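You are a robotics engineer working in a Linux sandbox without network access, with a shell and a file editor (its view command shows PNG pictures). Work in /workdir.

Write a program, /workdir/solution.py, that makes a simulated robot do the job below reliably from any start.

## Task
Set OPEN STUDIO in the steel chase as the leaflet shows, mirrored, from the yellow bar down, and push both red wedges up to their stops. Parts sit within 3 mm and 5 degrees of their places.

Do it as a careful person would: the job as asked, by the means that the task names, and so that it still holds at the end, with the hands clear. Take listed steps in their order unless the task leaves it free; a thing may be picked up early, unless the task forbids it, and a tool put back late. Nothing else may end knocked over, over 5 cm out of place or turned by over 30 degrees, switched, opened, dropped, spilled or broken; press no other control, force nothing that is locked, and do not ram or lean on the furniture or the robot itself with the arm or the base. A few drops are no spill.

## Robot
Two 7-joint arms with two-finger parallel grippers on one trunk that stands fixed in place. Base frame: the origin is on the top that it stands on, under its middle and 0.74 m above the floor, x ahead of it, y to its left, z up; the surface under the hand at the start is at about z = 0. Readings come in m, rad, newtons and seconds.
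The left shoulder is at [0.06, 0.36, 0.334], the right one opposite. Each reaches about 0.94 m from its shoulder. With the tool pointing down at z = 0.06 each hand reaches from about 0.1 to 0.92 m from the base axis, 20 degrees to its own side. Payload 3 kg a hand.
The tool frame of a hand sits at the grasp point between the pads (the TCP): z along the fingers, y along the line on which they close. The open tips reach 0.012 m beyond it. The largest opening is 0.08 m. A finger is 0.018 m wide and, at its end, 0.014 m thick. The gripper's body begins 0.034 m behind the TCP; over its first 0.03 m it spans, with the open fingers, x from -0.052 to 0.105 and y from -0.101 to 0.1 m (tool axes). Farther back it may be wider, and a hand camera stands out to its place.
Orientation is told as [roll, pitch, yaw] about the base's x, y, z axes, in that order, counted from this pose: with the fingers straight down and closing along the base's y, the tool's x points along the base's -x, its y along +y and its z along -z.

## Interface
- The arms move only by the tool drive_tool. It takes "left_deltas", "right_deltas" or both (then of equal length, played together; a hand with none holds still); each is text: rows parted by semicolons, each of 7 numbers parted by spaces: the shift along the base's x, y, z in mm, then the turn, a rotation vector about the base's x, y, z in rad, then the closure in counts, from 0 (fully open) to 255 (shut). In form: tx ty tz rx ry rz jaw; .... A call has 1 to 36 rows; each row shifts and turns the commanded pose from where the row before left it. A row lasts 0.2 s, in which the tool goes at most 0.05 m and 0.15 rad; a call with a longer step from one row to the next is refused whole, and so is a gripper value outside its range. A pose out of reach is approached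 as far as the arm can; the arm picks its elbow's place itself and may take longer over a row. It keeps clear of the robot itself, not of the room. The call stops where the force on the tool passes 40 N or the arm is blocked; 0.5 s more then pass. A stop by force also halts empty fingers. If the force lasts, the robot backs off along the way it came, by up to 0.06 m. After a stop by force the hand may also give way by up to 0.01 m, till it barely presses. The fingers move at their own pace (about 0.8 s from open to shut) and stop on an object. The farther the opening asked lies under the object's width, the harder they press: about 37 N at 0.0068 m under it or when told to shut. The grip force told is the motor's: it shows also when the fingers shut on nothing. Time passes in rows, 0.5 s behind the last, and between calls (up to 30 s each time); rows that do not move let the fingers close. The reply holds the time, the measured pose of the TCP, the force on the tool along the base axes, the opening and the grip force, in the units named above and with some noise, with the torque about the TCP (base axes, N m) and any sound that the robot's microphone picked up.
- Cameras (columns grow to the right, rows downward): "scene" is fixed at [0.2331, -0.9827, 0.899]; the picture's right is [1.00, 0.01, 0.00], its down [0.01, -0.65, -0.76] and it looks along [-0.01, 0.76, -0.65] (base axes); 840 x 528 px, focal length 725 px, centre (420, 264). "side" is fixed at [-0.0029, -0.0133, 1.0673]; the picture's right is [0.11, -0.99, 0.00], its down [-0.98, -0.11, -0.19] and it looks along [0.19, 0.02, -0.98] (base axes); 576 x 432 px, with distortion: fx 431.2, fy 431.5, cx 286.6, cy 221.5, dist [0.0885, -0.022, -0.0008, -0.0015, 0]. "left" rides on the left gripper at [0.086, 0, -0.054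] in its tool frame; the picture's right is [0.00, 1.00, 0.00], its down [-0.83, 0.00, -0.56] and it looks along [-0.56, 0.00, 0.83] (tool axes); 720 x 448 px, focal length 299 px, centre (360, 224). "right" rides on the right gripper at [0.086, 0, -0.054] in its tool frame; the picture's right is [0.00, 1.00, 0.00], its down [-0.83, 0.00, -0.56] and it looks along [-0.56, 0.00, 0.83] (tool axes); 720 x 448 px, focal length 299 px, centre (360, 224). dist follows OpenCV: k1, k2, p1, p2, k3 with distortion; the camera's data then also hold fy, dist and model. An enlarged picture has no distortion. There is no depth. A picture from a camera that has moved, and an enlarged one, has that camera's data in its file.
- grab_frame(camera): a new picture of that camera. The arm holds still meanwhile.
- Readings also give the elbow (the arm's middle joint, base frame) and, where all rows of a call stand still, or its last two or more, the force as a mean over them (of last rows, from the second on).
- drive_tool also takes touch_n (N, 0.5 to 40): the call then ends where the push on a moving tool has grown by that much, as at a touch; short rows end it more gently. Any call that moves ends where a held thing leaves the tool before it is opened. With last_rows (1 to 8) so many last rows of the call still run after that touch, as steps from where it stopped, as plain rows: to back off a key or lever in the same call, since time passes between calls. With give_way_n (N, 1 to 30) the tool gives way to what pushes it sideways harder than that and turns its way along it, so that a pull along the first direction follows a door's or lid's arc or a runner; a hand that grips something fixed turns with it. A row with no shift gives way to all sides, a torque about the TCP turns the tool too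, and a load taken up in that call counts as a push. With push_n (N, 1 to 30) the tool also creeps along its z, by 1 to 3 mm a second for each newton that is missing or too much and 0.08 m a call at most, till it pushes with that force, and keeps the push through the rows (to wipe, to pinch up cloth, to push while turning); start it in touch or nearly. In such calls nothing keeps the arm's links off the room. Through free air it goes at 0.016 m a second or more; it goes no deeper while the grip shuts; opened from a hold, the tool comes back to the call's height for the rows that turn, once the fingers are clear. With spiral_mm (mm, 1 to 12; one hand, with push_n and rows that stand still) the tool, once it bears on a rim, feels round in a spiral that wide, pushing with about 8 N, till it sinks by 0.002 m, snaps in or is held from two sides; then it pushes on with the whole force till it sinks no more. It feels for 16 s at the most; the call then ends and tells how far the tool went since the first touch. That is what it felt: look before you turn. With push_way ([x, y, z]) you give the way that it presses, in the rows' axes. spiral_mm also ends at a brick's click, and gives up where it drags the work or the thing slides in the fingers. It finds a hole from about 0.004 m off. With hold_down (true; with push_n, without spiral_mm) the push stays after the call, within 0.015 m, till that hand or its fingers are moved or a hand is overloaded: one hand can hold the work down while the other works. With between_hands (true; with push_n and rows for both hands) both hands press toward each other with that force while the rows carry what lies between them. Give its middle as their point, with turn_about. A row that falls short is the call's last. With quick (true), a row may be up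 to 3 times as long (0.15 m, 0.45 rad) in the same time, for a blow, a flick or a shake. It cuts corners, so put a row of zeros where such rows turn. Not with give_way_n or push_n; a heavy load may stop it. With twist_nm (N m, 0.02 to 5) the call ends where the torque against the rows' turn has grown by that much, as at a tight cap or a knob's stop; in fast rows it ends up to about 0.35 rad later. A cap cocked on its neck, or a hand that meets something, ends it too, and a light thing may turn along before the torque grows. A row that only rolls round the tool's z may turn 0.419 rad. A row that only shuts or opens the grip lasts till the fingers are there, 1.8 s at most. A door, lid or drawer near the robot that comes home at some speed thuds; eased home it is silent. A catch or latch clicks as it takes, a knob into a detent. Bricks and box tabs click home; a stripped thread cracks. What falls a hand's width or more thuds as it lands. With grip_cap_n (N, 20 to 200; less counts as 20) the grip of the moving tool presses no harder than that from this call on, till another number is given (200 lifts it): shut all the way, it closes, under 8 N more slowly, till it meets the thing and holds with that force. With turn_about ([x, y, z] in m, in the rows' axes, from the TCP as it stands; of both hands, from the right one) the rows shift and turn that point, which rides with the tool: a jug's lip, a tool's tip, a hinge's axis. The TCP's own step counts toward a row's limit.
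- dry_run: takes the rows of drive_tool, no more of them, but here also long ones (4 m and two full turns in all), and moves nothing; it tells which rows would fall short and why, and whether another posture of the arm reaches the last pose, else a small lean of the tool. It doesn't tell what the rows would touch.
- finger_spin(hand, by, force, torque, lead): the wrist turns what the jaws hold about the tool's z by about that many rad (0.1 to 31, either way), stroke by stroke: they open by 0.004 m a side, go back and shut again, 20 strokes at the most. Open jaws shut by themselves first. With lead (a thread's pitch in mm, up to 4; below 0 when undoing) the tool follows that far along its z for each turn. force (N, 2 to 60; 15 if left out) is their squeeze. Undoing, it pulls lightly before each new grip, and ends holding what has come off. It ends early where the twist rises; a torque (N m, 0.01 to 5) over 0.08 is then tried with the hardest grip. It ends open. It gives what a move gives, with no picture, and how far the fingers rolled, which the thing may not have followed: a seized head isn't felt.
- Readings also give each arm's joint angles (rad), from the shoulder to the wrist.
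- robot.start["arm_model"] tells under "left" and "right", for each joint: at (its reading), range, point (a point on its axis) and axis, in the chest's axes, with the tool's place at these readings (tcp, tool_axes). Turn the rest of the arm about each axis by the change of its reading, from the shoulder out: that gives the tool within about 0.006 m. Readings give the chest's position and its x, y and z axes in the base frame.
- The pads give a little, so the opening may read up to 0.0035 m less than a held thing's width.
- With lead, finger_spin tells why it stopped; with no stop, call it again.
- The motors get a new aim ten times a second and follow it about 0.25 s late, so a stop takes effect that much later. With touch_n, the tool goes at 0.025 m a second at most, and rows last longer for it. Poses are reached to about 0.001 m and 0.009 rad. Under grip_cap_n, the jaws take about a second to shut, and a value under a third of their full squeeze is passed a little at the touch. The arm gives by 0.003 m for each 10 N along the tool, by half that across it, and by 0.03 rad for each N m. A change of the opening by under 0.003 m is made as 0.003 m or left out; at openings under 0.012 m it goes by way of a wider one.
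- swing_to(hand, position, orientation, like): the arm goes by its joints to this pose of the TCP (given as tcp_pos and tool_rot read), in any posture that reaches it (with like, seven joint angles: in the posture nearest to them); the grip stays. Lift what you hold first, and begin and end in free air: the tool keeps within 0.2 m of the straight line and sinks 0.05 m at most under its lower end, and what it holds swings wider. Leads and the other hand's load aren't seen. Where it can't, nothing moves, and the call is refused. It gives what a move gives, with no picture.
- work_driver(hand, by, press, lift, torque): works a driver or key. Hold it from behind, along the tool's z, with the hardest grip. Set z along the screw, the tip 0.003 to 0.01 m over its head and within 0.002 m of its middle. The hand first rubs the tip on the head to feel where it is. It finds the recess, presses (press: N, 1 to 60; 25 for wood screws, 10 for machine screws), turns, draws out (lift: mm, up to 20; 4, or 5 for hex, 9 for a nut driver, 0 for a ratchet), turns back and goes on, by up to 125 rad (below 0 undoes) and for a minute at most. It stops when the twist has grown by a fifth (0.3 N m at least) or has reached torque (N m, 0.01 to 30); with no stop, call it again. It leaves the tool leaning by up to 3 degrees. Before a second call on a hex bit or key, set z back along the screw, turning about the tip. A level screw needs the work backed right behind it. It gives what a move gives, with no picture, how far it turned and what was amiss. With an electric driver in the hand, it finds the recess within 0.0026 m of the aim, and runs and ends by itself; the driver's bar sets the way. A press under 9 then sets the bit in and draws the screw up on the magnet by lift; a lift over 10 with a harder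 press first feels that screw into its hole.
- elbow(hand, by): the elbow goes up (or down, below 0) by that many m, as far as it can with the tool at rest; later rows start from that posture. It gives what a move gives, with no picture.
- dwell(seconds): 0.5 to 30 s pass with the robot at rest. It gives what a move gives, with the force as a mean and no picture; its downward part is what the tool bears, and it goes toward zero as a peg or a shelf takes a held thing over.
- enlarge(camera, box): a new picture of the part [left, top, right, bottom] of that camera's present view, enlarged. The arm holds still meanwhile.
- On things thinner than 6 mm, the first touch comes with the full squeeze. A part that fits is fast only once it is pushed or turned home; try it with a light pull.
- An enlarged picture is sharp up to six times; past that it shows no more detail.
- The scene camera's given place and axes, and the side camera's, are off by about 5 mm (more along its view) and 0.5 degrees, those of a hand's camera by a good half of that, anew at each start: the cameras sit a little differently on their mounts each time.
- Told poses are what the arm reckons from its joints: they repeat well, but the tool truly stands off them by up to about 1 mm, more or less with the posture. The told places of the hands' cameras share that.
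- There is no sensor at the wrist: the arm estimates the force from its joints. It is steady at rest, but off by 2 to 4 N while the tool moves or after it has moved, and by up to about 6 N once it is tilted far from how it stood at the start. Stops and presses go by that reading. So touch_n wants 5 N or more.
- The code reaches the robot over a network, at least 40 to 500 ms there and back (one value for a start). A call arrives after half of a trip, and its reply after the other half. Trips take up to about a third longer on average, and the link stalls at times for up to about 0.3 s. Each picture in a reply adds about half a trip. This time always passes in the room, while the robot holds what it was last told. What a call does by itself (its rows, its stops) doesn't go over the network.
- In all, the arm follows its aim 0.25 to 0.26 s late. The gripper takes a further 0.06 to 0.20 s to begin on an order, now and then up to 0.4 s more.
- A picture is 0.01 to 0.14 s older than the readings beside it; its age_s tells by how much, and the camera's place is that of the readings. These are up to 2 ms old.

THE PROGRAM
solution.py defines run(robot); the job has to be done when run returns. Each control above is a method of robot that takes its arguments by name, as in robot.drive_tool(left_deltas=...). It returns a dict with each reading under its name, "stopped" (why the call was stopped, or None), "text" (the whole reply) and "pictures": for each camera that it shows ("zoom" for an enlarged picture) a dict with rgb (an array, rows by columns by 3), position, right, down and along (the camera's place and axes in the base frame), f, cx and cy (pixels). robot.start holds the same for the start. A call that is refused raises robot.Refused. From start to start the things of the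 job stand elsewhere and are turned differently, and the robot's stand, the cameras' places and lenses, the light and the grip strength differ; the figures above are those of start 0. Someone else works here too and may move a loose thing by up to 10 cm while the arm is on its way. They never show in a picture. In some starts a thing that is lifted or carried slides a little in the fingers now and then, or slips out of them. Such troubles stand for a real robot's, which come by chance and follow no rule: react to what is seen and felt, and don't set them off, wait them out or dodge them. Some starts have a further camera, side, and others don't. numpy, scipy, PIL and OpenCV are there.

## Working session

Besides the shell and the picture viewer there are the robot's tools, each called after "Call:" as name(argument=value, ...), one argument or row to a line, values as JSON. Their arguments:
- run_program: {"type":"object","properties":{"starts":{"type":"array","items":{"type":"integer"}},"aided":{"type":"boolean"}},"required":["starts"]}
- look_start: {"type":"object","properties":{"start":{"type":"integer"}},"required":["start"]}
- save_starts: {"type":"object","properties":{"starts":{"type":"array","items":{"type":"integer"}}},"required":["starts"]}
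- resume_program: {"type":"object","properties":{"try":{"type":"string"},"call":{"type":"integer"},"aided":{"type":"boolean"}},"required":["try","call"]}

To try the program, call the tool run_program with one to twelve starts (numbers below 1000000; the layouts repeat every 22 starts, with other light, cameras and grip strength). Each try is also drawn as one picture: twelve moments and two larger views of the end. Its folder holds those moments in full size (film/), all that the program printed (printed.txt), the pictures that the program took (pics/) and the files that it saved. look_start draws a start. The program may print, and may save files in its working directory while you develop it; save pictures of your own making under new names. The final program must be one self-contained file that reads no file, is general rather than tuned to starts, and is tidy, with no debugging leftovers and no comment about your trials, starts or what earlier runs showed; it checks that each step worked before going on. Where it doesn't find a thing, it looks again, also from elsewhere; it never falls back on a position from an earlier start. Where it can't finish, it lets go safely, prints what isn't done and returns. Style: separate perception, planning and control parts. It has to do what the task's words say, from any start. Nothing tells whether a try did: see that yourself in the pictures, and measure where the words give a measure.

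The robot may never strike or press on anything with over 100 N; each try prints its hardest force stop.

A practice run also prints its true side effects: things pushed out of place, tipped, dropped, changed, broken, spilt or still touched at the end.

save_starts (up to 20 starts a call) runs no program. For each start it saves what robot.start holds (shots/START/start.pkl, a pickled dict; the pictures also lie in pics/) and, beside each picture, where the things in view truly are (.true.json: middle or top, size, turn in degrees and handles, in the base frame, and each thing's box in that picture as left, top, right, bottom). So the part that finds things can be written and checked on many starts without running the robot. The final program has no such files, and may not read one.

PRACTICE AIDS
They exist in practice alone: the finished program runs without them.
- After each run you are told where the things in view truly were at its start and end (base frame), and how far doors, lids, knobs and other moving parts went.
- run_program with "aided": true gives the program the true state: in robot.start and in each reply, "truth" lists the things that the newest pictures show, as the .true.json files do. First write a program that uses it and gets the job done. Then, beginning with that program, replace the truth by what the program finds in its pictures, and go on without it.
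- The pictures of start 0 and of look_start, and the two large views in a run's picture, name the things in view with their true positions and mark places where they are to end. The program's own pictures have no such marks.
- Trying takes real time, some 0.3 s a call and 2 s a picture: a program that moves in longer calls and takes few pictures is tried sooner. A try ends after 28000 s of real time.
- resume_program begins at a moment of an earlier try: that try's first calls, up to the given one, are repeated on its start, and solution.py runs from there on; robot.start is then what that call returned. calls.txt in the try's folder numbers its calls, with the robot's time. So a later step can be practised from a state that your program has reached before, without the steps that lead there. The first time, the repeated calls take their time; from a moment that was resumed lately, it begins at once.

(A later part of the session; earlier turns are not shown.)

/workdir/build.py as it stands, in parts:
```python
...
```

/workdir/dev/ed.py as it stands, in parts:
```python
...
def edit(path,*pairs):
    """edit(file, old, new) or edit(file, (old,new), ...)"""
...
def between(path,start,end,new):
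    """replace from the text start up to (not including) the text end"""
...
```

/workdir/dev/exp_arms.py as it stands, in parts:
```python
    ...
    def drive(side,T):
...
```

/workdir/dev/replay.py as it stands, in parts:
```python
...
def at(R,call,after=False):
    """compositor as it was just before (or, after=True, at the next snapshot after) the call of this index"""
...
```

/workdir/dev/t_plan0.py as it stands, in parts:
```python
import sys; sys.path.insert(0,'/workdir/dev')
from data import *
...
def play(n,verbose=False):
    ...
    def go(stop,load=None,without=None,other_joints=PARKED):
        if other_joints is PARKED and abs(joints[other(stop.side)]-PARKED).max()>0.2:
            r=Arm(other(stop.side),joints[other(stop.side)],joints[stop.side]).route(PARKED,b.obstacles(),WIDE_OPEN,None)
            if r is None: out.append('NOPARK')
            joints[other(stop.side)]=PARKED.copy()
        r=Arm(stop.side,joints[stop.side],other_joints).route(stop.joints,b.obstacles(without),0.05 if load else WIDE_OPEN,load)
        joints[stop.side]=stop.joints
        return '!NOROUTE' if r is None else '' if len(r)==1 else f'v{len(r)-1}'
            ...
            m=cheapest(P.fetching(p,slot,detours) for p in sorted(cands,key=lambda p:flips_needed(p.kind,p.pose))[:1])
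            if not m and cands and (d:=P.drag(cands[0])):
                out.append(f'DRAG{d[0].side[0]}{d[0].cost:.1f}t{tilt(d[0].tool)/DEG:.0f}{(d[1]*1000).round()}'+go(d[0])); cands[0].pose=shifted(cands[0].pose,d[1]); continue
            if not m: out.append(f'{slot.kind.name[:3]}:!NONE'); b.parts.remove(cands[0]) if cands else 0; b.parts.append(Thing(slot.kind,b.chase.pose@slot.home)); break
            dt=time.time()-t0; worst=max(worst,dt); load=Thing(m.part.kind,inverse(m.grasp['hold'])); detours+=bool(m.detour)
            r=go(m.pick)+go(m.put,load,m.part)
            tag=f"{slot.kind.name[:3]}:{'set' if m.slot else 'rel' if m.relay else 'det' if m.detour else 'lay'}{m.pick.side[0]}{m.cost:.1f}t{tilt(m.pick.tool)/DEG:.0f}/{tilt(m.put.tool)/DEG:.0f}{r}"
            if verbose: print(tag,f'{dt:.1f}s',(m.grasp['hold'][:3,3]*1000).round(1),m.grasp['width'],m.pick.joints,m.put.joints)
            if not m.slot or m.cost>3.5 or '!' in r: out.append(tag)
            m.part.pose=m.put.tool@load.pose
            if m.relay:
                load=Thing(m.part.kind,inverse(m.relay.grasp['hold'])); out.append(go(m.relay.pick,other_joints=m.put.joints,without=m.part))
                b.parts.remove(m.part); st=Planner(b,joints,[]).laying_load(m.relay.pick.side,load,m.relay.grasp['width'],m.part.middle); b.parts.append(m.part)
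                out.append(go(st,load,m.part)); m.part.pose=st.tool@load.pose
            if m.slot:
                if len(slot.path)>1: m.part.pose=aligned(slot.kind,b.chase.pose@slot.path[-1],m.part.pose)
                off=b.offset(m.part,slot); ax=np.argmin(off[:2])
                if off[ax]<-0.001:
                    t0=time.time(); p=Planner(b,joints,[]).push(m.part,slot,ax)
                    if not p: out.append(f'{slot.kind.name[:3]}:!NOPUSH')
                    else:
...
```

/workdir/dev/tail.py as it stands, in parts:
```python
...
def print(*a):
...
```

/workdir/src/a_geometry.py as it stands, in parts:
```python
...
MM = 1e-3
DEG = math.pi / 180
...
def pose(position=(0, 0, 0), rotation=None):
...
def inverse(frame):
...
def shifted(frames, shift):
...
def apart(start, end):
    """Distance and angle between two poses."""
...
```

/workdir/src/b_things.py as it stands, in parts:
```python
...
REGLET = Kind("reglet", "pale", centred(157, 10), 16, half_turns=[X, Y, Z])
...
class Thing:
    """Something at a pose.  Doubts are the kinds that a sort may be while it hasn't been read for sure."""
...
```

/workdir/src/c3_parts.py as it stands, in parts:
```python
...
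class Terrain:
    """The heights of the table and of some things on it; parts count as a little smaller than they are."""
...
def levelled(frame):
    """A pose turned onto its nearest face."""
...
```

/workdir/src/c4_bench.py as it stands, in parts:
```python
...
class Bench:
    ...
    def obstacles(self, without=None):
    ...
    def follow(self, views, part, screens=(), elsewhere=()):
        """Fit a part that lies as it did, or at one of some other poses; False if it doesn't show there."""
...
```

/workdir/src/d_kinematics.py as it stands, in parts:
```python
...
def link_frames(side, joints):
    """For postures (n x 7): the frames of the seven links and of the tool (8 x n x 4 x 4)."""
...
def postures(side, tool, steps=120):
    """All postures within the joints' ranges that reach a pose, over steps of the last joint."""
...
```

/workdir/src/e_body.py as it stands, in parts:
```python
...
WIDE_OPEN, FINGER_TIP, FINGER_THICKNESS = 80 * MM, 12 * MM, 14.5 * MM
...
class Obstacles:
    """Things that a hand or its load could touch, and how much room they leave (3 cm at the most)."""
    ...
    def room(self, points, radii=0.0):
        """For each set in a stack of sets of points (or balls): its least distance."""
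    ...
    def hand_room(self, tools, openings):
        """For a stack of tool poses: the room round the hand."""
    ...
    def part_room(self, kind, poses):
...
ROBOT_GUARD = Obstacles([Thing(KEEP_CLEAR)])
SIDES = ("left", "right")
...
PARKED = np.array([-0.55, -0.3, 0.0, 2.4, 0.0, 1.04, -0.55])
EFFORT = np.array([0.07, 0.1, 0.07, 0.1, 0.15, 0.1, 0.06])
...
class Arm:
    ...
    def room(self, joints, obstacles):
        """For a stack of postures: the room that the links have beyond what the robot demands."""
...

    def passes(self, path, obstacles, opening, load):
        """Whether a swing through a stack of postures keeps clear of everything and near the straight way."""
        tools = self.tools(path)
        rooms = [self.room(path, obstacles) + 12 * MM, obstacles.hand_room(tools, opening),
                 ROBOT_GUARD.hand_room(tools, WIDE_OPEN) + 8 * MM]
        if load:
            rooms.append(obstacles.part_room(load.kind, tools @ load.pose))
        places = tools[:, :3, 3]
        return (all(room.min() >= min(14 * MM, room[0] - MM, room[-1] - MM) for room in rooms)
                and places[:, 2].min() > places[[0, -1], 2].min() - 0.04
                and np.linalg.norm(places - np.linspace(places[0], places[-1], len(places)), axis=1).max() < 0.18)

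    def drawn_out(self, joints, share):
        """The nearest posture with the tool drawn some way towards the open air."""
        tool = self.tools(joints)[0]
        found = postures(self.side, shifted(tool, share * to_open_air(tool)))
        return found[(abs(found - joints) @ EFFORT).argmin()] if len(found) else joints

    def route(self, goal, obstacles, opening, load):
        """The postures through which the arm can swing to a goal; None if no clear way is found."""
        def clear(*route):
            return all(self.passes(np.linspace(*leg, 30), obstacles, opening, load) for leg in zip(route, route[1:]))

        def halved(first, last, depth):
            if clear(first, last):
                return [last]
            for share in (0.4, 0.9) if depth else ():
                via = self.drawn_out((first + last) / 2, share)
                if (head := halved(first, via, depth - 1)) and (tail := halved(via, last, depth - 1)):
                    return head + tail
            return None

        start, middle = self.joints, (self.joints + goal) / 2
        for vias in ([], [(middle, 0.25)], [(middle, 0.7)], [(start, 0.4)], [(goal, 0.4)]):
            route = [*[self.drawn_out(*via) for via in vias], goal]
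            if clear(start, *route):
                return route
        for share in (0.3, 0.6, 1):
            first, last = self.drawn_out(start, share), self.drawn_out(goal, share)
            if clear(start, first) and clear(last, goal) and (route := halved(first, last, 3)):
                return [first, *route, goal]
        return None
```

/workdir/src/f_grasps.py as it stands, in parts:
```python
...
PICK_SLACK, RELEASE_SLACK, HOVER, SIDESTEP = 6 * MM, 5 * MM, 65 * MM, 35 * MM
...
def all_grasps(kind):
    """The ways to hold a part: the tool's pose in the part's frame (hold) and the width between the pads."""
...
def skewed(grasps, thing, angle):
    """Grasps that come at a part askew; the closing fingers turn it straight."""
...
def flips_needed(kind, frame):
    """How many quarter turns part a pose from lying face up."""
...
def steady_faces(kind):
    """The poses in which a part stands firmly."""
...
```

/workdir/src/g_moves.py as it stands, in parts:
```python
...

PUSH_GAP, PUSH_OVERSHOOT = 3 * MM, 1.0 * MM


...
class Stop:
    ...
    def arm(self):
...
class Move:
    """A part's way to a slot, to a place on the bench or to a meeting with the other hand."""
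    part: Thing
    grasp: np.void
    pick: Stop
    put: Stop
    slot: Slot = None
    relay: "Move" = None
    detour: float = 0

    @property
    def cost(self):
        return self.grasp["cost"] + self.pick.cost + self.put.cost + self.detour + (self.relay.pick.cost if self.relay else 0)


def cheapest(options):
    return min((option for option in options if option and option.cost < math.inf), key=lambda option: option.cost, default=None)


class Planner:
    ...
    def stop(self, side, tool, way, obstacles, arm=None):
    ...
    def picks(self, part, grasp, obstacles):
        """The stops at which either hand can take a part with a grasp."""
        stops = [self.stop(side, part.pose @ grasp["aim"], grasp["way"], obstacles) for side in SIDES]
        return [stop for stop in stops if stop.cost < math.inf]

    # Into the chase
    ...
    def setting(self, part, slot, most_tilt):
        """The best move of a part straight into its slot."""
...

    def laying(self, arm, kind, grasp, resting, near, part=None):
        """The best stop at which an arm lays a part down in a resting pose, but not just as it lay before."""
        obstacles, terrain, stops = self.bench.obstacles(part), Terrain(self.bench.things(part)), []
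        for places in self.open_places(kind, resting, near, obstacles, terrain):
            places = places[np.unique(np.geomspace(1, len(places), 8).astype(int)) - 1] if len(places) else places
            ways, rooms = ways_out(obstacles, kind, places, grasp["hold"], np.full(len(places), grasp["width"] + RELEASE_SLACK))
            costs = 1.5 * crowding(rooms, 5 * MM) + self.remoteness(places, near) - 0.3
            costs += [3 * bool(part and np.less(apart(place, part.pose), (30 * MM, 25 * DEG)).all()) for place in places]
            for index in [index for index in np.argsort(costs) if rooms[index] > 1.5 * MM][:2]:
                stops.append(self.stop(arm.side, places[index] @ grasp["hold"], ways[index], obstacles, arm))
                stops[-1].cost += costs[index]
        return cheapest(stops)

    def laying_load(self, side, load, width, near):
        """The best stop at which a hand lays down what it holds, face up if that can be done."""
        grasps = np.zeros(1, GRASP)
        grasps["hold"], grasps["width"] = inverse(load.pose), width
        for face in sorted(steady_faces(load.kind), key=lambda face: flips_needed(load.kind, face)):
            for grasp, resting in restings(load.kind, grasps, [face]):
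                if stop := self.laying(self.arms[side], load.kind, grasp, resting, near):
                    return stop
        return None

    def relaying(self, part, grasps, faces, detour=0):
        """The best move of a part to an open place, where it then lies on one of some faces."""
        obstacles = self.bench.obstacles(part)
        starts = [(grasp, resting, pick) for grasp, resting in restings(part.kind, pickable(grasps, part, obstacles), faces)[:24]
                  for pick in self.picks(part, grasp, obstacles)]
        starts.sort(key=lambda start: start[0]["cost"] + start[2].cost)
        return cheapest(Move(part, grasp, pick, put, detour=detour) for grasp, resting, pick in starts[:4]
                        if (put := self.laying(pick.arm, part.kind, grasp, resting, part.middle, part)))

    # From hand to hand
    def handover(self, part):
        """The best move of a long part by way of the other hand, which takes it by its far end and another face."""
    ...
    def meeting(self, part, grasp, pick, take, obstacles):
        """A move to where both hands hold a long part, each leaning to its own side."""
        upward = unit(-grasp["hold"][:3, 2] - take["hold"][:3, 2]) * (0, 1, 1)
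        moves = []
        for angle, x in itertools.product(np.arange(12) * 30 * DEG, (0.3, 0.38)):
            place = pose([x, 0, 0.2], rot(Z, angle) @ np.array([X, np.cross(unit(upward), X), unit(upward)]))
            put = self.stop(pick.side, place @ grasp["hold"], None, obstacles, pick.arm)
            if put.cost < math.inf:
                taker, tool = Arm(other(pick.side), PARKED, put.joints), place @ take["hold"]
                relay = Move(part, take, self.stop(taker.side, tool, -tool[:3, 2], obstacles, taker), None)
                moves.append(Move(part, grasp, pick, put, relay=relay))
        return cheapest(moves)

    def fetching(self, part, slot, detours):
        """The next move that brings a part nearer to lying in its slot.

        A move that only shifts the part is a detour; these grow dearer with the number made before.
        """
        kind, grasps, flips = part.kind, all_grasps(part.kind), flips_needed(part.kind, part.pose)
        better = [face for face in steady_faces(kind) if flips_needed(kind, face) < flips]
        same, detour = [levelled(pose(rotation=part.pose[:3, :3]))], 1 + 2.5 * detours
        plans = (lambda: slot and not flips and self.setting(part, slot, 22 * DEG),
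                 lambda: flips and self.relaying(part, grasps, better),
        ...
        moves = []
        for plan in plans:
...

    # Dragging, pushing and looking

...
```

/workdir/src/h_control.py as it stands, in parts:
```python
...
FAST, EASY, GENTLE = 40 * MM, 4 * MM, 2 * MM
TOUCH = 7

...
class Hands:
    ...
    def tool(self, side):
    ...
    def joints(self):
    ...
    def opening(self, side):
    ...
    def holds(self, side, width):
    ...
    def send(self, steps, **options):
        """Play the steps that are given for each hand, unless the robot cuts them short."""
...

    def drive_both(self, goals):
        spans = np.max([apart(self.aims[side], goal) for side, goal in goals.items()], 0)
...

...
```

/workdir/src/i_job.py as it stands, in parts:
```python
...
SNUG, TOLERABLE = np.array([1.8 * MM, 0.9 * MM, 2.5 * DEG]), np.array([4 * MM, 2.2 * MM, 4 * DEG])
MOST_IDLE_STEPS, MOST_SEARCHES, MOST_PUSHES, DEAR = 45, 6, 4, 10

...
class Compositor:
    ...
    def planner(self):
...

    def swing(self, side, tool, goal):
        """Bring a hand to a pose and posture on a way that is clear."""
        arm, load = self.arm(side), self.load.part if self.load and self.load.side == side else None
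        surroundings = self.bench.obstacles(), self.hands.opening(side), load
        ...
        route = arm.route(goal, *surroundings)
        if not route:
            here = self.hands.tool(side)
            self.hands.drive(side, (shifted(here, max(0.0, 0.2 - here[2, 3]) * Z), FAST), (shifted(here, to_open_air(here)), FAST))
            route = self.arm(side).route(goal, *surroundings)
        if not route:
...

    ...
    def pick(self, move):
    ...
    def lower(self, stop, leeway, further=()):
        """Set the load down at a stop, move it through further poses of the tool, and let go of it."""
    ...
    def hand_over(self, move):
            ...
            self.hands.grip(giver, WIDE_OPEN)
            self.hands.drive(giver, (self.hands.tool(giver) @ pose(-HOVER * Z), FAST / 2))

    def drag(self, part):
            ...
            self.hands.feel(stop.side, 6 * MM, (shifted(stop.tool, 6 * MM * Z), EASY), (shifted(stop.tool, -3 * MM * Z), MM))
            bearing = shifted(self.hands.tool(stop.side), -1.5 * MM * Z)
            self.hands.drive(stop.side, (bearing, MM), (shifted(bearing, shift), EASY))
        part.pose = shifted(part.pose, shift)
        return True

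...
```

```bash
cd /workdir && export OMP_NUM_THREADS=1; cat > /tmp/e.py <<'E'
import sys; sys.path.insert(0,'/workdir/dev')
from ed import edit, between
between('e_body','    def passes(','    def drawn_out','''    def rooms(self, joints, obstacles, opening, load):
        """For a stack of postures: the room of the links, of the hand and of its load, each as a row."""
        tools = self.tools(joints)
        rooms = [self.room(joints, obstacles) + 12 * MM, obstacles.hand_room(tools, opening), ROBOT_GUARD.hand_room(tools, WIDE_OPEN) + 8 * MM]
        return np.array([*rooms, obstacles.part_room(load.kind, tools @ load.pose)] if load else rooms)

    def passes(self, path, surroundings, least=-math.inf):
        """Whether a swing through a stack of postures stays near the straight way and gets no tighter than at its ends."""
        places, rooms = self.tools(path)[:, :3, 3], self.rooms(path, *surroundings)
        return ((rooms.min(1) >= np.maximum(least, np.minimum(14 * MM, rooms[:, [0, -1]].min(1) - MM))).all()
                and places[:, 2].min() > places[[0, -1], 2].min() - 0.04
                and np.linalg.norm(places - np.linspace(places[0], places[-1], len(places)), axis=1).max() < 0.18)

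''')
edit('e_body',('def route(self, goal, obstacles, opening, load):','def route(self, goal, surroundings):'),
 ('self.passes(np.linspace(*leg, 30), obstacles, opening, load)','self.passes(np.linspace(*leg, 30), surroundings, least)'),
 ('''        start, middle = self.joints, (self.joints + goal) / 2
''','''        start, middle = self.joints, (self.joints + goal) / 2
        least = np.minimum(7 * MM, self.rooms(np.array([start, goal]), *surroundings).min(1) - MM)
'''))
between('i_job','        arm, load = self.arm(side), self.load.part if','        if not route:\n            here','''        arm, surroundings = self.arm(side), self.surroundings(side)
        if abs(goal - arm.joints) @ EFFORT < 0.1 and apart(self.hands.tool(side), tool)[0] < 0.1 \\
                and arm.passes(np.linspace(arm.joints, goal, 12), surroundings):
            return self.hands.drive(side, (tool, FAST))
        route = arm.route(goal, surroundings)
''')
edit('i_job',('route = self.arm(side).route(goal, *surroundings)','route = self.arm(side).route(goal, surroundings)'),
('''    def swing(self, side, tool, goal):''','''    def surroundings(self, side):
        """What an arm has to keep clear of, how wide its hand is open and what it holds."""
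        things, load = self.bench.things(), self.load
        if load and load.side != side:
            things, load = [*things, Thing(load.part.kind, self.hands.tool(load.side) @ load.part.pose)], None
        return Obstacles(things), self.hands.opening(side), load and load.part

    def swing(self, side, tool, goal):'''),
('self.hands.tool(giver) @ pose(-HOVER * Z)','self.hands.tool(giver) @ pose(-2 * HOVER * Z)'),
('''            bearing = shifted(self.hands.tool(stop.side), -1.5 * MM * Z)
            self.hands.drive(stop.side, (bearing, MM), (shifted(bearing, shift), EASY))
''','''            self.hands.wipe(stop.side, shift)
'''))
edit('h_control',('TOUCH = 7','TOUCH, BEARING = 7, 10'),('''    def drive_both(''','''    def wipe(self, side, shift):
        """Shift a hand while it bears down on something, and lift it off."""
        count = math.ceil(np.linalg.norm(shift) / EASY)
        self.send({side: [np.append(shift / count, np.zeros(3))] * count}, push_n=BEARING, push_way=[0, 0, -1])
        self.send({side: [np.append(EASY * Z, np.zeros(3))] * 4})
        self.aims[side] = self.tool(side)

    def drive_both('''))
edit('g_moves',('PUSH_GAP, PUSH_OVERSHOOT = 3 * MM, 1.0 * MM','PUSH_GAP, PUSH_OVERSHOOT = 3 * MM, 1.0 * MM\nFAIR, DEAR = 4.5, 10'),
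('''    detour: float = 0

    @property
    def cost(self):
        return self.grasp["cost"] + self.pick.cost + self.put.cost + self.detour + (self.relay.pick.cost if self.relay else 0)
''','''    detour: float = 0
    sequel: float = 0

    @property
    def cost(self):
        return self.grasp["cost"] + self.pick.cost + self.put.cost + self.detour + self.sequel + (self.relay.pick.cost if self.relay else 0)

    @property
    def place(self):
        return self.put.tool @ inverse(self.grasp["hold"])
'''),
('''def cheapest(options):
    return min((option for option in options if option and option.cost < math.inf), key=lambda option: option.cost, default=None)
''','''def ranked(options):
    return sorted((option for option in options if option and option.cost < math.inf), key=lambda option: option.cost)


def cheapest(options):
    return next(iter(ranked(options)), None)
'''),
('''        stops = [self.stop(side, part.pose @ grasp["aim"], grasp["way"], obstacles) for side in SIDES]
        return [stop for stop in stops if stop.cost < math.inf]
''','''        return ranked(self.stop(side, part.pose @ grasp["aim"], grasp["way"], obstacles) for side in SIDES)
'''),
('''    def laying(self, arm, kind, grasp, resting, near, part=None):
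        """The best stop at which an arm lays''','''    def layings(self, arm, kind, grasp, resting, near, part=None):
        """The stops at which an arm can lay'''),
('''                stops[-1].cost += costs[index]
        return cheapest(stops)

    def laying_load''','''                stops[-1].cost += costs[index]
        return stops

    def laying_load'''),
('if stop := self.laying(self.arms[side], load.kind, grasp, resting, near):','if stop := cheapest(self.layings(self.arms[side], load.kind, grasp, resting, near)):'),
('''"""The best move of a part to an open place, where it then lies on one of some faces."""''','''"""The moves of a part to open places, where it then lies on one of some faces; the best first."""'''),
('''        return cheapest(Move(part, grasp, pick, put, detour=detour) for grasp, resting, pick in starts[:4]
                        if (put := self.laying(pick.arm, part.kind, grasp, resting, part.middle, part)))
''','''        return ranked(Move(part, grasp, pick, put, detour=detour) for grasp, resting, pick in starts[:4]
                      for put in self.layings(pick.arm, part.kind, grasp, resting, part.middle, part))

    def turning(self, part):
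        """The moves after which a part is nearer to lying face up."""
        flips = flips_needed(part.kind, part.pose)
        return self.relaying(part, all_grasps(part.kind), [face for face in steady_faces(part.kind) if flips_needed(part.kind, face) < flips])
'''),
('''            put = self.stop(pick.side, place @ grasp["hold"], None, obstacles, pick.arm)
            if put.cost < math.inf:
''','''            leaning = (place @ grasp["hold"])[1, 2] * (-1 if pick.side == "left" else 1)
            if leaning > 0.5 and (put := self.stop(pick.side, place @ grasp["hold"], None, obstacles, pick.arm)).cost < math.inf:
'''))
between('g_moves','    def fetching(','    # Dragging, pushing','''    # The choice among them

    def advancing(self, part, slot):
        """The best move that sets a part in, or turns it nearer to face up."""
        if not flips_needed(part.kind, part.pose):
            return self.setting(part, slot, 22 * DEG)
        return self.handover(part) if part.kind is REGLET else cheapest(self.turning(part))

    def farsighted(self, moves, slot):
        """The best of some moves of a part to open places, with regard to the move that has to follow."""
        tried = []
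        for move in moves if slot else ():
            if len(tried) < 6 and not any(np.less(apart(move.place, earlier.place), (50 * MM, 25 * DEG)).all() for earlier in tried):
                part, before = move.part, move.part.pose
                part.pose = Terrain([self.bench.slab]).lower(part.kind, levelled(move.place)[None])[0]
                following = self.advancing(part, slot)
                part.pose = before
                move.sequel = np.clip(following.cost - FAIR, 0, 2) if following else 3
                tried.append(move)
                if not move.sequel:
                    break
        return cheapest(tried or moves)

    def fetching(self, part, slot, detours):
        """The next move that brings a part nearer to lying in its slot.

        A move that only shifts the part is a detour; these grow dearer with the number made before.
        """
        grasps, flips = all_grasps(part.kind), flips_needed(part.kind, part.pose)

        def shifting(grasps):
            return self.farsighted(self.relaying(part, grasps, [levelled(pose(rotation=part.pose[:3, :3]))], 1 + 2.5 * detours), slot)

        plans = (lambda: slot and not flips and self.setting(part, slot, 22 * DEG),
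                 lambda: flips and self.farsighted(self.turning(part), slot),
                 lambda: flips and part.kind.size.max() > 0.14 and self.handover(part),
                 lambda: not flips and shifting(grasps),
                 lambda: slot and self.setting(part, slot, 45 * DEG),
                 lambda: flips and shifting(grasps),
                 lambda: shifting(np.concatenate([skewed(grasps, part, angle * DEG) for angle in (-24, -12, 12, 24)])))
        moves = []
        for plan in plans:
            moves.append(plan() or None)
            if moves[-1] and moves[-1].cost < FAIR:
                break
        return cheapest(moves)

''')
edit('i_job',('MOST_IDLE_STEPS, MOST_SEARCHES, MOST_PUSHES, DEAR = 45, 6, 4, 10','MOST_IDLE_STEPS, MOST_SEARCHES, MOST_PUSHES = 45, 6, 4'))
edit('dev/t_plan0.py',('route(PARKED,b.obstacles(),WIDE_OPEN,None)','route(PARKED,(b.obstacles(),WIDE_OPEN,None))'),('route(stop.joints,b.obstacles(without),0.05 if load else WIDE_OPEN,load)','route(stop.joints,(b.obstacles(without),0.05 if load else WIDE_OPEN,load))'),
 ("if not m.slot or m.cost>3.5 or","if not m.slot or m.cost>4.5 or"),
 ("                b.parts.remove(m.part); st=","                t=link_frames(m.put.side,m.put.joints)[-1,0]@pose(-2*HOVER*Z); Q=postures(m.put.side,t); joints[m.put.side]=Q[(abs(Q-m.put.joints)@EFFORT).argmin()]\n                b.parts.remove(m.part); st="))
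E
python3 /tmp/e.py; time python3 dev/t_plan0.py
```

```text
0 17s/4 reg:detr3.9t40/33 T:layr3.6t30/53v1 wed:layl1.7t29/40 wed:layl3.3t20/56v1v1
1 71s/20 E:detr4.1t30/30 DRAGr0.5t0[-13. -22.   0.]v1 I:detr2.9t10/10 I:layr3.2t30/53 foo:detr3.1t30/30 foo:layl4.5t50/33 foo:layl4.6t20/56v1 wed:detr2.1t20/0
2 9s/2 I:detl3.6t40/40
3 20s/4 P:detl1.9t10/10 P:layl2.5t50/33 E:detr3.7t30/30v1v1 foo:detl2.8t10/10v1 wed:detr2.7t30/30 wed:detl2.4t20/20
4 16s/4 E:detr4.6t20/20v1 reg:detr4.7t45/43 wed:detl2.7t10/10
5 15s/4 S:detl2.9t16/20 wed:layl2.3t30/53 wed:layl3.1t20/56v1
6 12s/2 P:detr2.8t20/20 S:detl2.2t20/0 wed:layr3.2t50/33v1v1
7 23s/6 P:detl3.0t20/20 P:layr4.4t20/56v1v1 T:detl3.1t47/30 DRAGr2.4t45[-38. -65.   0.] I:detr2.7t10/10v1 I:layr3.6t50/33
8 19s/4 O:detl3.3t30/30 N:detl2.5t10/10v1 N:layl2.0t50/33 T:detl5.5t60/53
9 18s/6 spa:layr4.1t50/26 I:detr3.2t10/10 I:layr3.1t30/53 foo:detr3.7t38/30
10 19s/5 spa:detr3.0t19/20v1 T:detr6.6t30/30v1v1 T:layr2.4t50/33v1 wed:detr3.5t37/20
11 25s/7 T:detl4.2t50/50 U:detr2.4t20/20 U:layr2.3t30/53v1 U:setr4.5t10/10!NOROUTE!NOROUTE wed:layr2.8t30/53
12 10s/2 I:detl3.7t50/50
13 7s/1 
14 11s/2 spa:layl3.8t30/46v1v1 T:detr3.8t20/20v1
15 12s/2 T:detl3.2t40/40 I:layr3.2t22/53v1
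16 16s/4 T:detl4.0t40/40 U:detr1.9t0/0 U:layr2.2t30/53
17 21s/5 spa:detr2.4t17/0 P:detl2.2t10/10 P:layr3.0t50/33 E:detr4.2t31/33v1 T:detl3.0t40/40
18 49s/12 reg:detl4.8t10/3v1 reg:rell4.8t0/45   S:detr2.2t0/0 S:layr2.6t30/53 T:layl4.2t40/36 D:detr2.7t17/30 I:detl7.1t50/50 wed:detr2.5t37/0
19 15s/3 spa:detl2.4t9/20 T:detr3.4t20/20v1 foo:detr3.3t40/40
20 16s/4 S:detl3.2t13/10 T:detl4.5t50/50 wed:detr2.7t14/40
21 27s/4 E:detl3.8t51/50 N:detl3.3t20/20 S:detr2.0t0/0 I:detl5.3t50/50 O:detr2.1t10/10 O:layl2.9t50/33 wed:layr2.8t20/56
real	3m56.922s
user	7m13.086s
sys	0m10.376s
```

```bash
cd /workdir && export OMP_NUM_THREADS=1; cat > /tmp/a.py <<'E'
import sys; sys.path.insert(0,'/workdir/dev')
from replay import *
np.set_printoptions(precision=3,suppress=True,linewidth=200)
R=load('019_start29')
for call in (411,425,440):
    c=at(R,call); I=[p for p in c.bench.parts if p.kind.name=='I'][0]; slot=c.slots[11]
    print(I.pose[:3,:].round(2).tolist())
    t=time.time(); T=c.planner.turning(I); print(len(T),T and T[0].cost)
    m=c.planner.fetching(I,slot,1); print(call,f'{time.time()-t:.0f}s',m.cost,m.detour,m.sequel,m.place[:3].round(2).tolist())
E
python3 /tmp/a.py
```

```text
[[0.0, -0.5, 0.86, 0.13], [0.0, -0.86, -0.5, 0.21], [1.0, 0.0, 0.0, 0.01]]
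38 5.997454996026592
411 11s 4.93371583801433 3.5 0.0 [[0.0, -0.87, 0.5, 0.34], [0.0, -0.5, -0.87, 0.22], [1.0, 0.0, 0.0, 0.02]]
[[0.0, -1.0, -0.0, 0.34], [-0.0, 0.0, -1.0, 0.2], [1.0, 0.0, -0.0, 0.02]]
0 []
425 15s 4.758248550740247 3.5 0.0 [[0.0, -1.0, -0.0, 0.34], [-0.0, 0.0, -1.0, 0.24], [1.0, 0.0, -0.0, 0.02]]
[[0.0, -1.0, -0.01, 0.38], [-0.0, 0.01, -1.0, 0.2], [1.0, 0.0, -0.0, 0.02]]
0 []
440 12s 4.730681191823443 3.5 0.0 [[0.0, -0.87, 0.49, 0.34], [-0.0, -0.49, -0.87, 0.22], [1.0, 0.0, -0.0, 0.02]]
```

```bash
cd /workdir && export OMP_NUM_THREADS=1 && python3 build.py dev _LIMIT=2000 && (nohup sh -c 'for i in $(seq 1 40); do sleep 120; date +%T; top -bn1 | head -14 | tail -8 | cut -c1-90; done' > /tmp/top.txt 2>&1 &)
```

```text
2582 lines
```

Call:
run_program(
  starts=[62,51,66,69,43,32,36,37],
  aided=true,
)

```text
start 62: the program ran to its end; ended at 1187 s after 642 calls; force stops 0; side effects: none; picture: runs/020_start62/film.png
truly, at the start (base frame, m): spacing block middle [0.304, 0.027, 0.021], turned -91.0 degrees; letter o sort middle [0.283, 0.296, 0.024], turned 3.0 degrees; letter p sort middle [0.469, 0.434, 0.021], turned -140.0 degrees; letter e sort middle [0.152, 0.207, 0.017], turned -127.0 degrees; letter n sort middle [0.295, 0.537, 0.019], turned 37.0 degrees; spacing block middle [0.344, 0.326, 0.021], turned -180.0 degrees; letter s sort middle [0.486, 0.184, 0.014], turned 57.0 degrees; letter t sort middle [0.151, 0.521, 0.014], turned -64.0 degrees; letter u sort middle [0.429, 0.053, 0.024], turned -102.0 degrees; letter d sort middle [0.473, 0.309, 0.02], turned -144.0 degrees; letter i sort middle [0.128, 0.445, 0.012], turned -83.0 degrees; letter o sort middle [0.357, 0.41, 0.024], turned -120.0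 degrees; reglet strip middle [0.137, -0.115, 0.005], turned 115.0 degrees; stepped foot stick middle [0.272, -0.08, 0.019], turned -90.0 degrees; quoin wedge middle [0.329, -0.077, 0.023], turned -19.0 degrees; quoin wedge middle [0.456, -0.211, 0.019], turned 115.0 degrees
truly, at the end (base frame, m): spacing block middle [0.346, 0.091, 0.025], turned -90.0 degrees; letter o sort middle [0.286, 0.222, 0.028], turned -90.0 degrees; letter p sort middle [0.346, 0.146, 0.028], turned -90.0 degrees; letter e sort middle [0.346, 0.171, 0.028], turned -90.0 degrees; letter n sort middle [0.346, 0.199, 0.028], turned -90.0 degrees; spacing block middle [0.346, 0.227, 0.025], turned 90.0 degrees; letter s sort middle [0.286, 0.094, 0.028], turned -90.0 degrees; letter t sort middle [0.286, 0.122, 0.028], turned -90.0 degrees; letter u sort middle [0.286, 0.15, 0.028], turned -90.0 degrees; letter d sort middle [0.286, 0.179, 0.028], turned -90.0 degrees; letter i sort middle [0.286, 0.2, 0.028], turned -90.0 degrees; letter o sort middle [0.346, 0.118, 0.028], turned 90.0 degrees; reglet strip middle [0.316, 0.159, 0.024], turned 90.0 degrees; stepped foot stick middle [0.248, 0.159, 0.023], turned -90.0 degrees; quoin wedge middle [0.233, 0.113, 0.027], turned -90.0 degrees; quoin wedge middle [0.233, 0.191, 0.027], turned -90.0 degrees
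719s Trouble: the T sits badly in the hand; trying again. (1)
1187s OPEN STUDIO is set and both wedges are at their stops. (2)

start 51: the program ran to its end; ended at 938 s after 598 calls; force stops 0; side effects: none; picture: runs/020_start51/film.png
truly, at the start (base frame, m): spacing block middle [0.393, -0.169, 0.021], turned -178.0 degrees; letter o sort middle [0.373, 0.236, 0.024], turned -172.0 degrees; letter p sort middle [0.343, 0.451, 0.013], turned 1.0 degrees; letter e sort middle [0.122, 0.139, 0.012], turned -178.0 degrees; letter n sort middle [0.307, 0.38, 0.024], turned -92.0 degrees; spacing block middle [0.408, -0.084, 0.021], turned -159.0 degrees; letter s sort middle [0.458, 0.238, 0.024], turned -115.0 degrees; letter t sort middle [0.201, 0.427, 0.022], turned -148.0 degrees; letter u sort middle [0.459, 0.026, 0.024], turned -163.0 degrees; letter d sort middle [0.305, 0.193, 0.024], turned 117.0 degrees; letter i sort middle [0.157, 0.254, 0.006], turned 10.0 degrees; letter o sort middle [0.307, 0.319, 0.024], turned -87.0 degrees; reglet strip middle [0.123, -0.111, 0.008], turned 96.0 degrees; stepped foot stick middle [0.272, -0.18, 0.019], turned -90.0 degrees; quoin wedge middle [0.316, -0.268, 0.023], turned 96.0 degrees; quoin wedge middle [0.456, -0.192, 0.023], turned -128.0 degrees
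truly, at the end (base frame, m): spacing block middle [0.346, 0.127, 0.025], turned -90.0 degrees; letter o sort middle [0.346, 0.018, 0.028], turned 90.0 degrees; letter p sort middle [0.346, 0.046, 0.028], turned -90.0 degrees; letter e sort middle [0.346, 0.071, 0.028], turned -90.0 degrees; letter n sort middle [0.346, 0.099, 0.028], turned -90.0 degrees; spacing block middle [0.346, -0.009, 0.025], turned -90.0 degrees; letter s sort middle [0.286, -0.006, 0.028], turned 90.0 degrees; letter t sort middle [0.286, 0.022, 0.028], turned -90.0 degrees; letter u sort middle [0.286, 0.05, 0.028], turned -90.0 degrees; letter d sort middle [0.286, 0.079, 0.028], turned -90.0 degrees; letter i sort middle [0.286, 0.1, 0.028], turned 90.0 degrees; letter o sort middle [0.286, 0.122, 0.028], turned -90.0 degrees; reglet strip middle [0.316, 0.06, 0.024], turned 90.0 degrees; stepped foot stick middle [0.248, 0.059, 0.023], turned -90.0 degrees; quoin wedge middle [0.234, 0.092, 0.027], turned -90.0 degrees; quoin wedge middle [0.234, 0.013, 0.027], turned -90.0 degrees
938s OPEN STUDIO is set and both wedges are at their stops. (1)

start 66: the program ran to its end; ended at 1098 s after 636 calls; force stops 0; side effects: none; picture: runs/020_start66/film.png
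truly, at the start (base frame, m): spacing block middle [0.409, -0.148, 0.021], turned -80.0 degrees; letter o sort middle [0.437, 0.163, 0.024], turned 94.0 degrees; letter p sort middle [0.473, 0.356, 0.02], turned 129.0 degrees; letter e sort middle [0.123, 0.172, 0.012], turned -171.0 degrees; letter n sort middle [0.379, 0.439, 0.018], turned -120.0 degrees; spacing block middle [0.397, -0.068, 0.021], turned -115.0 degrees; letter s sort middle [0.43, 0.051, 0.024], turned -4.0 degrees; letter t sort middle [0.153, 0.269, 0.014], turned 157.0 degrees; letter u sort middle [0.351, 0.197, 0.024], turned -169.0 degrees; letter d sort middle [0.433, 0.273, 0.024], turned 156.0 degrees; letter i sort middle [0.143, 0.012, 0.012], turned 50.0 degrees; letter o sort middle [0.36, 0.316, 0.024], turned 115.0 degrees; reglet strip middle [0.139, -0.231, 0.008], turned 71.0 degrees; stepped foot stick middle [0.272, -0.18, 0.019], turned -90.0 degrees; quoin wedge middle [0.386, -0.242, 0.023], turned 145.0 degrees; quoin wedge middle [0.323, -0.321, 0.017], turned 72.0 degrees
truly, at the end (base frame, m): spacing block middle [0.346, 0.127, 0.025], turned -90.0 degrees; letter o sort middle [0.346, 0.018, 0.028], turned 90.0 degrees; letter p sort middle [0.346, 0.046, 0.028], turned -90.0 degrees; letter e sort middle [0.346, 0.071, 0.028], turned -90.0 degrees; letter n sort middle [0.346, 0.099, 0.028], turned -90.0 degrees; spacing block middle [0.346, -0.009, 0.025], turned -90.0 degrees; letter s sort middle [0.286, -0.006, 0.028], turned 90.0 degrees; letter t sort middle [0.286, 0.022, 0.028], turned -90.0 degrees; letter u sort middle [0.286, 0.05, 0.028], turned -90.0 degrees; letter d sort middle [0.286, 0.08, 0.028], turned -90.0 degrees; letter i sort middle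 [0.286, 0.101, 0.028], turned -90.0 degrees; letter o sort middle [0.286, 0.122, 0.028], turned 90.0 degrees; reglet strip middle [0.316, 0.06, 0.024], turned 90.0 degrees; stepped foot stick middle [0.248, 0.059, 0.023], turned -90.0 degrees; quoin wedge middle [0.234, 0.013, 0.027], turned -90.0 degrees; quoin wedge middle [0.233, 0.091, 0.027], turned -90.0 degrees
462s Trouble: the S isn't where it was; trying again. (1)
869s Trouble: the wedge sits badly in the hand; trying again. (2)
1098s OPEN STUDIO is set and both wedges are at their stops. (3)

start 69: the program ran to its end; ended at 1143 s after 600 calls; force stops 0; side effects: none; picture: runs/020_start69/film.png
truly, at the start (base frame, m): spacing block middle [0.325, -0.341, 0.021], turned -159.0 degrees; letter o sort middle [0.307, 0.058, 0.024], turned -91.0 degrees; letter p sort middle [0.493, 0.157, 0.013], turned -120.0 degrees; letter e sort middle [0.142, 0.208, 0.012], turned -89.0 degrees; letter n sort middle [0.316, 0.237, 0.019], turned -140.0 degrees; spacing block middle [0.449, -0.214, 0.021], turned -70.0 degrees; letter s sort middle [0.389, -0.003, 0.024], turned -93.0 degrees; letter t sort middle [0.148, 0.016, 0.012], turned 21.0 degrees; letter u sort middle [0.307, -0.003, 0.024], turned -86.0 degrees; letter d sort middle [0.473, -0.023, 0.02], turned 74.0 degrees; letter i sort middle [0.214, 0.081, 0.024], turned 91.0 degrees; letter o sort middle [0.397, 0.098, 0.024], turned 173.0 degrees; reglet strip middle [0.192, -0.276, 0.02], turned 174.0 degrees; stepped foot stick middle [0.272, -0.38, 0.019], turned -90.0 degrees; quoin wedge middle [0.34, -0.405, 0.023], turned -37.0 degrees; quoin wedge middle [0.359, -0.49, 0.023], turned 15.0 degrees
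truly, at the end (base frame, m): spacing block middle [0.346, -0.073, 0.025], turned -90.0 degrees; letter o sort middle [0.346, -0.182, 0.028], turned -90.0 degrees; letter p sort middle [0.346, -0.154, 0.028], turned -90.0 degrees; letter e sort middle [0.346, -0.129, 0.028], turned -90.0 degrees; letter n sort middle [0.346, -0.101, 0.028], turned 90.0 degrees; spacing block middle [0.346, -0.209, 0.025], turned -90.0 degrees; letter s sort middle [0.286, -0.206, 0.028], turned -90.0 degrees; letter t sort middle [0.286, -0.178, 0.028], turned -90.0 degrees; letter u sort middle [0.286, -0.15, 0.028], turned -90.0 degrees; letter d sort middle [0.286, -0.121, 0.028], turned -90.0 degrees; letter i sort middle [0.286, -0.099, 0.028], turned 90.0 degrees; letter o sort middle [0.286, -0.077, 0.028], turned 90.0 degrees; reglet strip middle [0.316, -0.141, 0.024], turned 90.0 degrees; stepped foot stick middle [0.248, -0.141, 0.023], turned -90.0 degrees; quoin wedge middle [0.234, -0.187, 0.027], turned -90.0 degrees; quoin wedge middle [0.234, -0.109, 0.027], turned -90.0 degrees
1143s OPEN STUDIO is set and both wedges are at their stops. (1)

start 43: the program ran to its end; ended at 1190 s after 706 calls; force stops 0; side effects: none; picture: runs/020_start43/film.png
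truly, at the start (base frame, m): spacing block middle [0.318, -0.005, 0.021], turned 0.0 degrees; letter o sort middle [0.489, 0.251, 0.016], turned 176.0 degrees; letter p sort middle [0.441, 0.433, 0.024], turned 2.0 degrees; letter e sort middle [0.154, 0.519, 0.017], turned 85.0 degrees; letter n sort middle [0.271, 0.498, 0.024], turned -57.0 degrees; spacing block middle [0.451, 0.069, 0.021], turned 68.0 degrees; letter s sort middle [0.453, 0.118, 0.024], turned 91.0 degrees; letter t sort middle [0.135, 0.231, 0.012], turned 82.0 degrees; letter u sort middle [0.259, 0.292, 0.024], turned -69.0 degrees; letter d sort middle [0.388, 0.319, 0.024], turned 83.0 degrees; letter i sort middle [0.13, 0.45, 0.012], turned 15.0 degrees; letter o sort middle [0.307, 0.419, 0.024], turned -87.0 degrees; reglet strip middle [0.138, 0.023, 0.008], turned -92.0 degrees; stepped foot stick middle [0.297, -0.192, 0.019], turned 86.0 degrees; quoin wedge middle [0.486, -0.156, 0.012], turned -64.0 degrees; quoin wedge middle [0.271, -0.07, 0.023], turned -44.0 degrees
truly, at the end (base frame, m): spacing block middle [0.346, 0.092, 0.025], turned -90.0 degrees; letter o sort middle [0.286, 0.222, 0.028], turned 90.0 degrees; letter p sort middle [0.346, 0.147, 0.028], turned -90.0 degrees; letter e sort middle [0.346, 0.172, 0.028], turned -90.0 degrees; letter n sort middle [0.346, 0.2, 0.028], turned -90.0 degrees; spacing block middle [0.346, 0.227, 0.025], turned -90.0 degrees; letter s sort middle [0.286, 0.095, 0.028], turned 90.0 degrees; letter t sort middle [0.286, 0.122, 0.028], turned -90.0 degrees; letter u sort middle [0.286, 0.15, 0.028], turned -90.0 degrees; letter d sort middle [0.286, 0.18, 0.028], turned -90.0 degrees; letter i sort middle [0.286, 0.201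, 0.028], turned -90.0 degrees; letter o sort middle [0.346, 0.118, 0.028], turned 90.0 degrees; reglet strip middle [0.316, 0.16, 0.024], turned -90.0 degrees; stepped foot stick middle [0.248, 0.159, 0.023], turned -90.0 degrees; quoin wedge middle [0.234, 0.192, 0.027], turned -90.0 degrees; quoin wedge middle [0.234, 0.113, 0.027], turned -90.0 degrees
150s Trouble: the O isn't where it was laid; trying again. (1)
1190s OPEN STUDIO is set and both wedges are at their stops. (2)

start 32: the program ran to its end; ended at 1618 s after 867 calls; force stops 0; side effects: none; picture: runs/020_start32/film.png
truly, at the start (base frame, m): spacing block middle [0.471, -0.201, 0.017], turned -35.0 degrees; letter o sort middle [0.436, -0.101, 0.024], turned -34.0 degrees; letter p sort middle [0.477, 0.268, 0.018], turned 34.0 degrees; letter e sort middle [0.139, 0.081, 0.012], turned -111.0 degrees; letter n sort middle [0.289, 0.285, 0.024], turned 169.0 degrees; spacing block middle [0.389, -0.162, 0.021], turned 109.0 degrees; letter s sort middle [0.418, 0.146, 0.024], turned -44.0 degrees; letter t sort middle [0.147, 0.281, 0.014], turned 21.0 degrees; letter u sort middle [0.451, 0.002, 0.024], turned 155.0 degrees; letter d sort middle [0.475, 0.1, 0.012], turned 180.0 degrees; letter i sort middle [0.221, 0.136, 0.024], turned 97.0 degrees; letter o sort middle [0.307, 0.219, 0.024], turned -87.0 degrees; reglet strip middle [0.124, -0.174, 0.008], turned -60.0 degrees; stepped foot stick middle [0.272, -0.28, 0.019], turned -90.0 degrees; quoin wedge middle [0.288, -0.415, 0.018], turned 153.0 degrees; quoin wedge middle [0.475, -0.327, 0.017], turned 170.0 degrees
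truly, at the end (base frame, m): spacing block middle [0.346, 0.027, 0.025], turned 90.0 degrees; letter o sort middle [0.346, -0.082, 0.028], turned -90.0 degrees; letter p sort middle [0.346, -0.054, 0.028], turned -90.0 degrees; letter e sort middle [0.346, -0.029, 0.028], turned -90.0 degrees; letter n sort middle [0.346, -0.001, 0.028], turned 90.0 degrees; spacing block middle [0.346, -0.109, 0.025], turned 90.0 degrees; letter s sort middle [0.286, -0.106, 0.028], turned -90.0 degrees; letter t sort middle [0.286, -0.078, 0.028], turned -90.0 degrees; letter u sort middle [0.286, -0.05, 0.028], turned -90.0 degrees; letter d sort middle [0.286, -0.021, 0.028], turned -90.0 degrees; letter i sort middle [0.286, 0.0, 0.028], turned 90.0 degrees; letter o sort middle [0.286, 0.022, 0.028], turned -90.0 degrees; reglet strip middle [0.316, -0.041, 0.024], turned 90.0 degrees; stepped foot stick middle [0.359, 0.159, 0.019], turned -61.0 degrees; quoin wedge middle [0.288, -0.416, 0.017], turned 155.0 degrees; quoin wedge middle [0.476, -0.327, 0.017], turned 172.0 degrees
844s Trouble: the S in the chase isn't where it was; trying again. (1)
890s Trouble: the S in the chase isn't where it was; trying again. (2)
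1613s Giving up: the work doesn't get on. (15)
1618s Not in place: P, foot stick, wedge, wedge. (16)

start 36: the program ran to its end; ended at 959 s after 585 calls; force stops 0; side effects: none; picture: runs/020_start36/film.png
truly, at the start (base frame, m): spacing block middle [0.365, -0.256, 0.021], turned 80.0 degrees; letter o sort middle [0.356, 0.136, 0.024], turned 121.0 degrees; letter p sort middle [0.48, 0.229, 0.018], turned -43.0 degrees; letter e sort middle [0.128, 0.045, 0.012], turned 60.0 degrees; letter n sort middle [0.284, 0.342, 0.018], turned 149.0 degrees; spacing block middle [0.487, -0.182, 0.011], turned 13.0 degrees; letter s sort middle [0.473, -0.009, 0.02], turned 34.0 degrees; letter t sort middle [0.141, 0.248, 0.012], turned 58.0 degrees; letter u sort middle [0.429, 0.097, 0.024], turned -16.0 degrees; letter d sort middle [0.433, -0.121, 0.024], turned -48.0 degrees; letter i sort middle [0.215, 0.317, 0.024], turned -54.0 degrees; letter o sort middle [0.379, 0.214, 0.024], turned -9.0 degrees; reglet strip middle [0.152, -0.174, 0.017], turned -7.0 degrees; stepped foot stick middle [0.268, -0.373, 0.019], turned 102.0 degrees; quoin wedge middle [0.381, -0.363, 0.023], turned -95.0 degrees; quoin wedge middle [0.476, -0.387, 0.011], turned 112.0 degrees
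truly, at the end (base frame, m): spacing block middle [0.346, -0.108, 0.025], turned 90.0 degrees; letter o sort middle [0.346, -0.082, 0.028], turned 90.0 degrees; letter p sort middle [0.346, -0.053, 0.028], turned -90.0 degrees; letter e sort middle [0.346, -0.028, 0.028], turned -90.0 degrees; letter n sort middle [0.346, 0.0, 0.028], turned -90.0 degrees; spacing block middle [0.346, 0.027, 0.025], turned 90.0 degrees; letter s sort middle [0.286, -0.105, 0.028], turned -90.0 degrees; letter t sort middle [0.286, -0.078, 0.028], turned -90.0 degrees; letter u sort middle [0.286, -0.05, 0.028], turned -90.0 degrees; letter d sort middle [0.286, -0.02, 0.028], turned -90.0 degrees; letter i sort middle [0.286, 0.001, 0.028], turned 90.0 degrees; letter o sort middle [0.286, 0.022, 0.028], turned -90.0 degrees; reglet strip middle [0.316, -0.041, 0.024], turned -90.0 degrees; stepped foot stick middle [0.248, -0.041, 0.023], turned -90.0 degrees; quoin wedge middle [0.233, -0.087, 0.027], turned -90.0 degrees; quoin wedge middle [0.234, -0.008, 0.027], turned -90.0 degrees
239s Trouble: the right hand was stopped: stopped in row 4 (right hand): touch; trying again. (1)
326s Trouble: the spacing block isn't where it was; trying again. (2)
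959s OPEN STUDIO is set and both wedges are at their stops. (7)

start 37: the program ran to its end; ended at 860 s after 518 calls; force stops 0; side effects: none; picture: runs/020_start37/film.png
truly, at the start (base frame, m): spacing block middle [0.359, -0.209, 0.021], turned 7.0 degrees; letter o sort middle [0.294, 0.226, 0.024], turned 164.0 degrees; letter p sort middle [0.479, 0.316, 0.018], turned -42.0 degrees; letter e sort middle [0.16, 0.141, 0.018], turned 142.0 degrees; letter n sort middle [0.383, 0.261, 0.024], turned 127.0 degrees; spacing block middle [0.454, 0.086, 0.021], turned -127.0 degrees; letter s sort middle [0.42, -0.018, 0.024], turned -177.0 degrees; letter t sort middle [0.214, 0.339, 0.024], turned 1.0 degrees; letter u sort middle [0.383, 0.144, 0.024], turned 13.0 degrees; letter d sort middle [0.452, 0.158, 0.024], turned -30.0 degrees; letter i sort middle [0.158, 0.053, 0.012], turned 180.0 degrees; letter o sort middle [0.379, 0.391, 0.018], turned 22.0 degrees; reglet strip middle [0.135, -0.15, 0.015], turned -130.0 degrees; stepped foot stick middle [0.449, -0.338, 0.019], turned 39.0 degrees; quoin wedge middle [0.418, -0.236, 0.023], turned -44.0 degrees; quoin wedge middle [0.328, -0.346, 0.023], turned 106.0 degrees
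truly, at the end (base frame, m): spacing block middle [0.346, -0.058, 0.025], turned -90.0 degrees; letter o sort middle [0.346, -0.032, 0.028], turned 90.0 degrees; letter p sort middle [0.346, -0.003, 0.028], turned -90.0 degrees; letter e sort middle [0.346, 0.022, 0.028], turned -90.0 degrees; letter n sort middle [0.346, 0.05, 0.028], turned 90.0 degrees; spacing block middle [0.346, 0.077, 0.025], turned 90.0 degrees; letter s sort middle [0.286, -0.055, 0.028], turned 90.0 degrees; letter t sort middle [0.286, -0.028, 0.028], turned -90.0 degrees; letter u sort middle [0.286, 0.0, 0.028], turned -90.0 degrees; letter d sort middle [0.286, 0.03, 0.028], turned -90.0 degrees; letter i sort middle [0.286, 0.051, 0.028], turned -90.0 degrees; letter o sort middle [0.286, 0.073, 0.028], turned -90.0 degrees; reglet strip middle [0.316, 0.01, 0.024], turned -90.0 degrees; stepped foot stick middle [0.248, 0.009, 0.023], turned -90.0 degrees; quoin wedge middle [0.234, -0.037, 0.027], turned -90.0 degrees; quoin wedge middle [0.234, 0.042, 0.027], turned -90.0 degrees
455s Trouble: the T wasn't gripped as planned; trying again. (1)
860s OPEN STUDIO is set and both wedges are at their stops. (2)
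```

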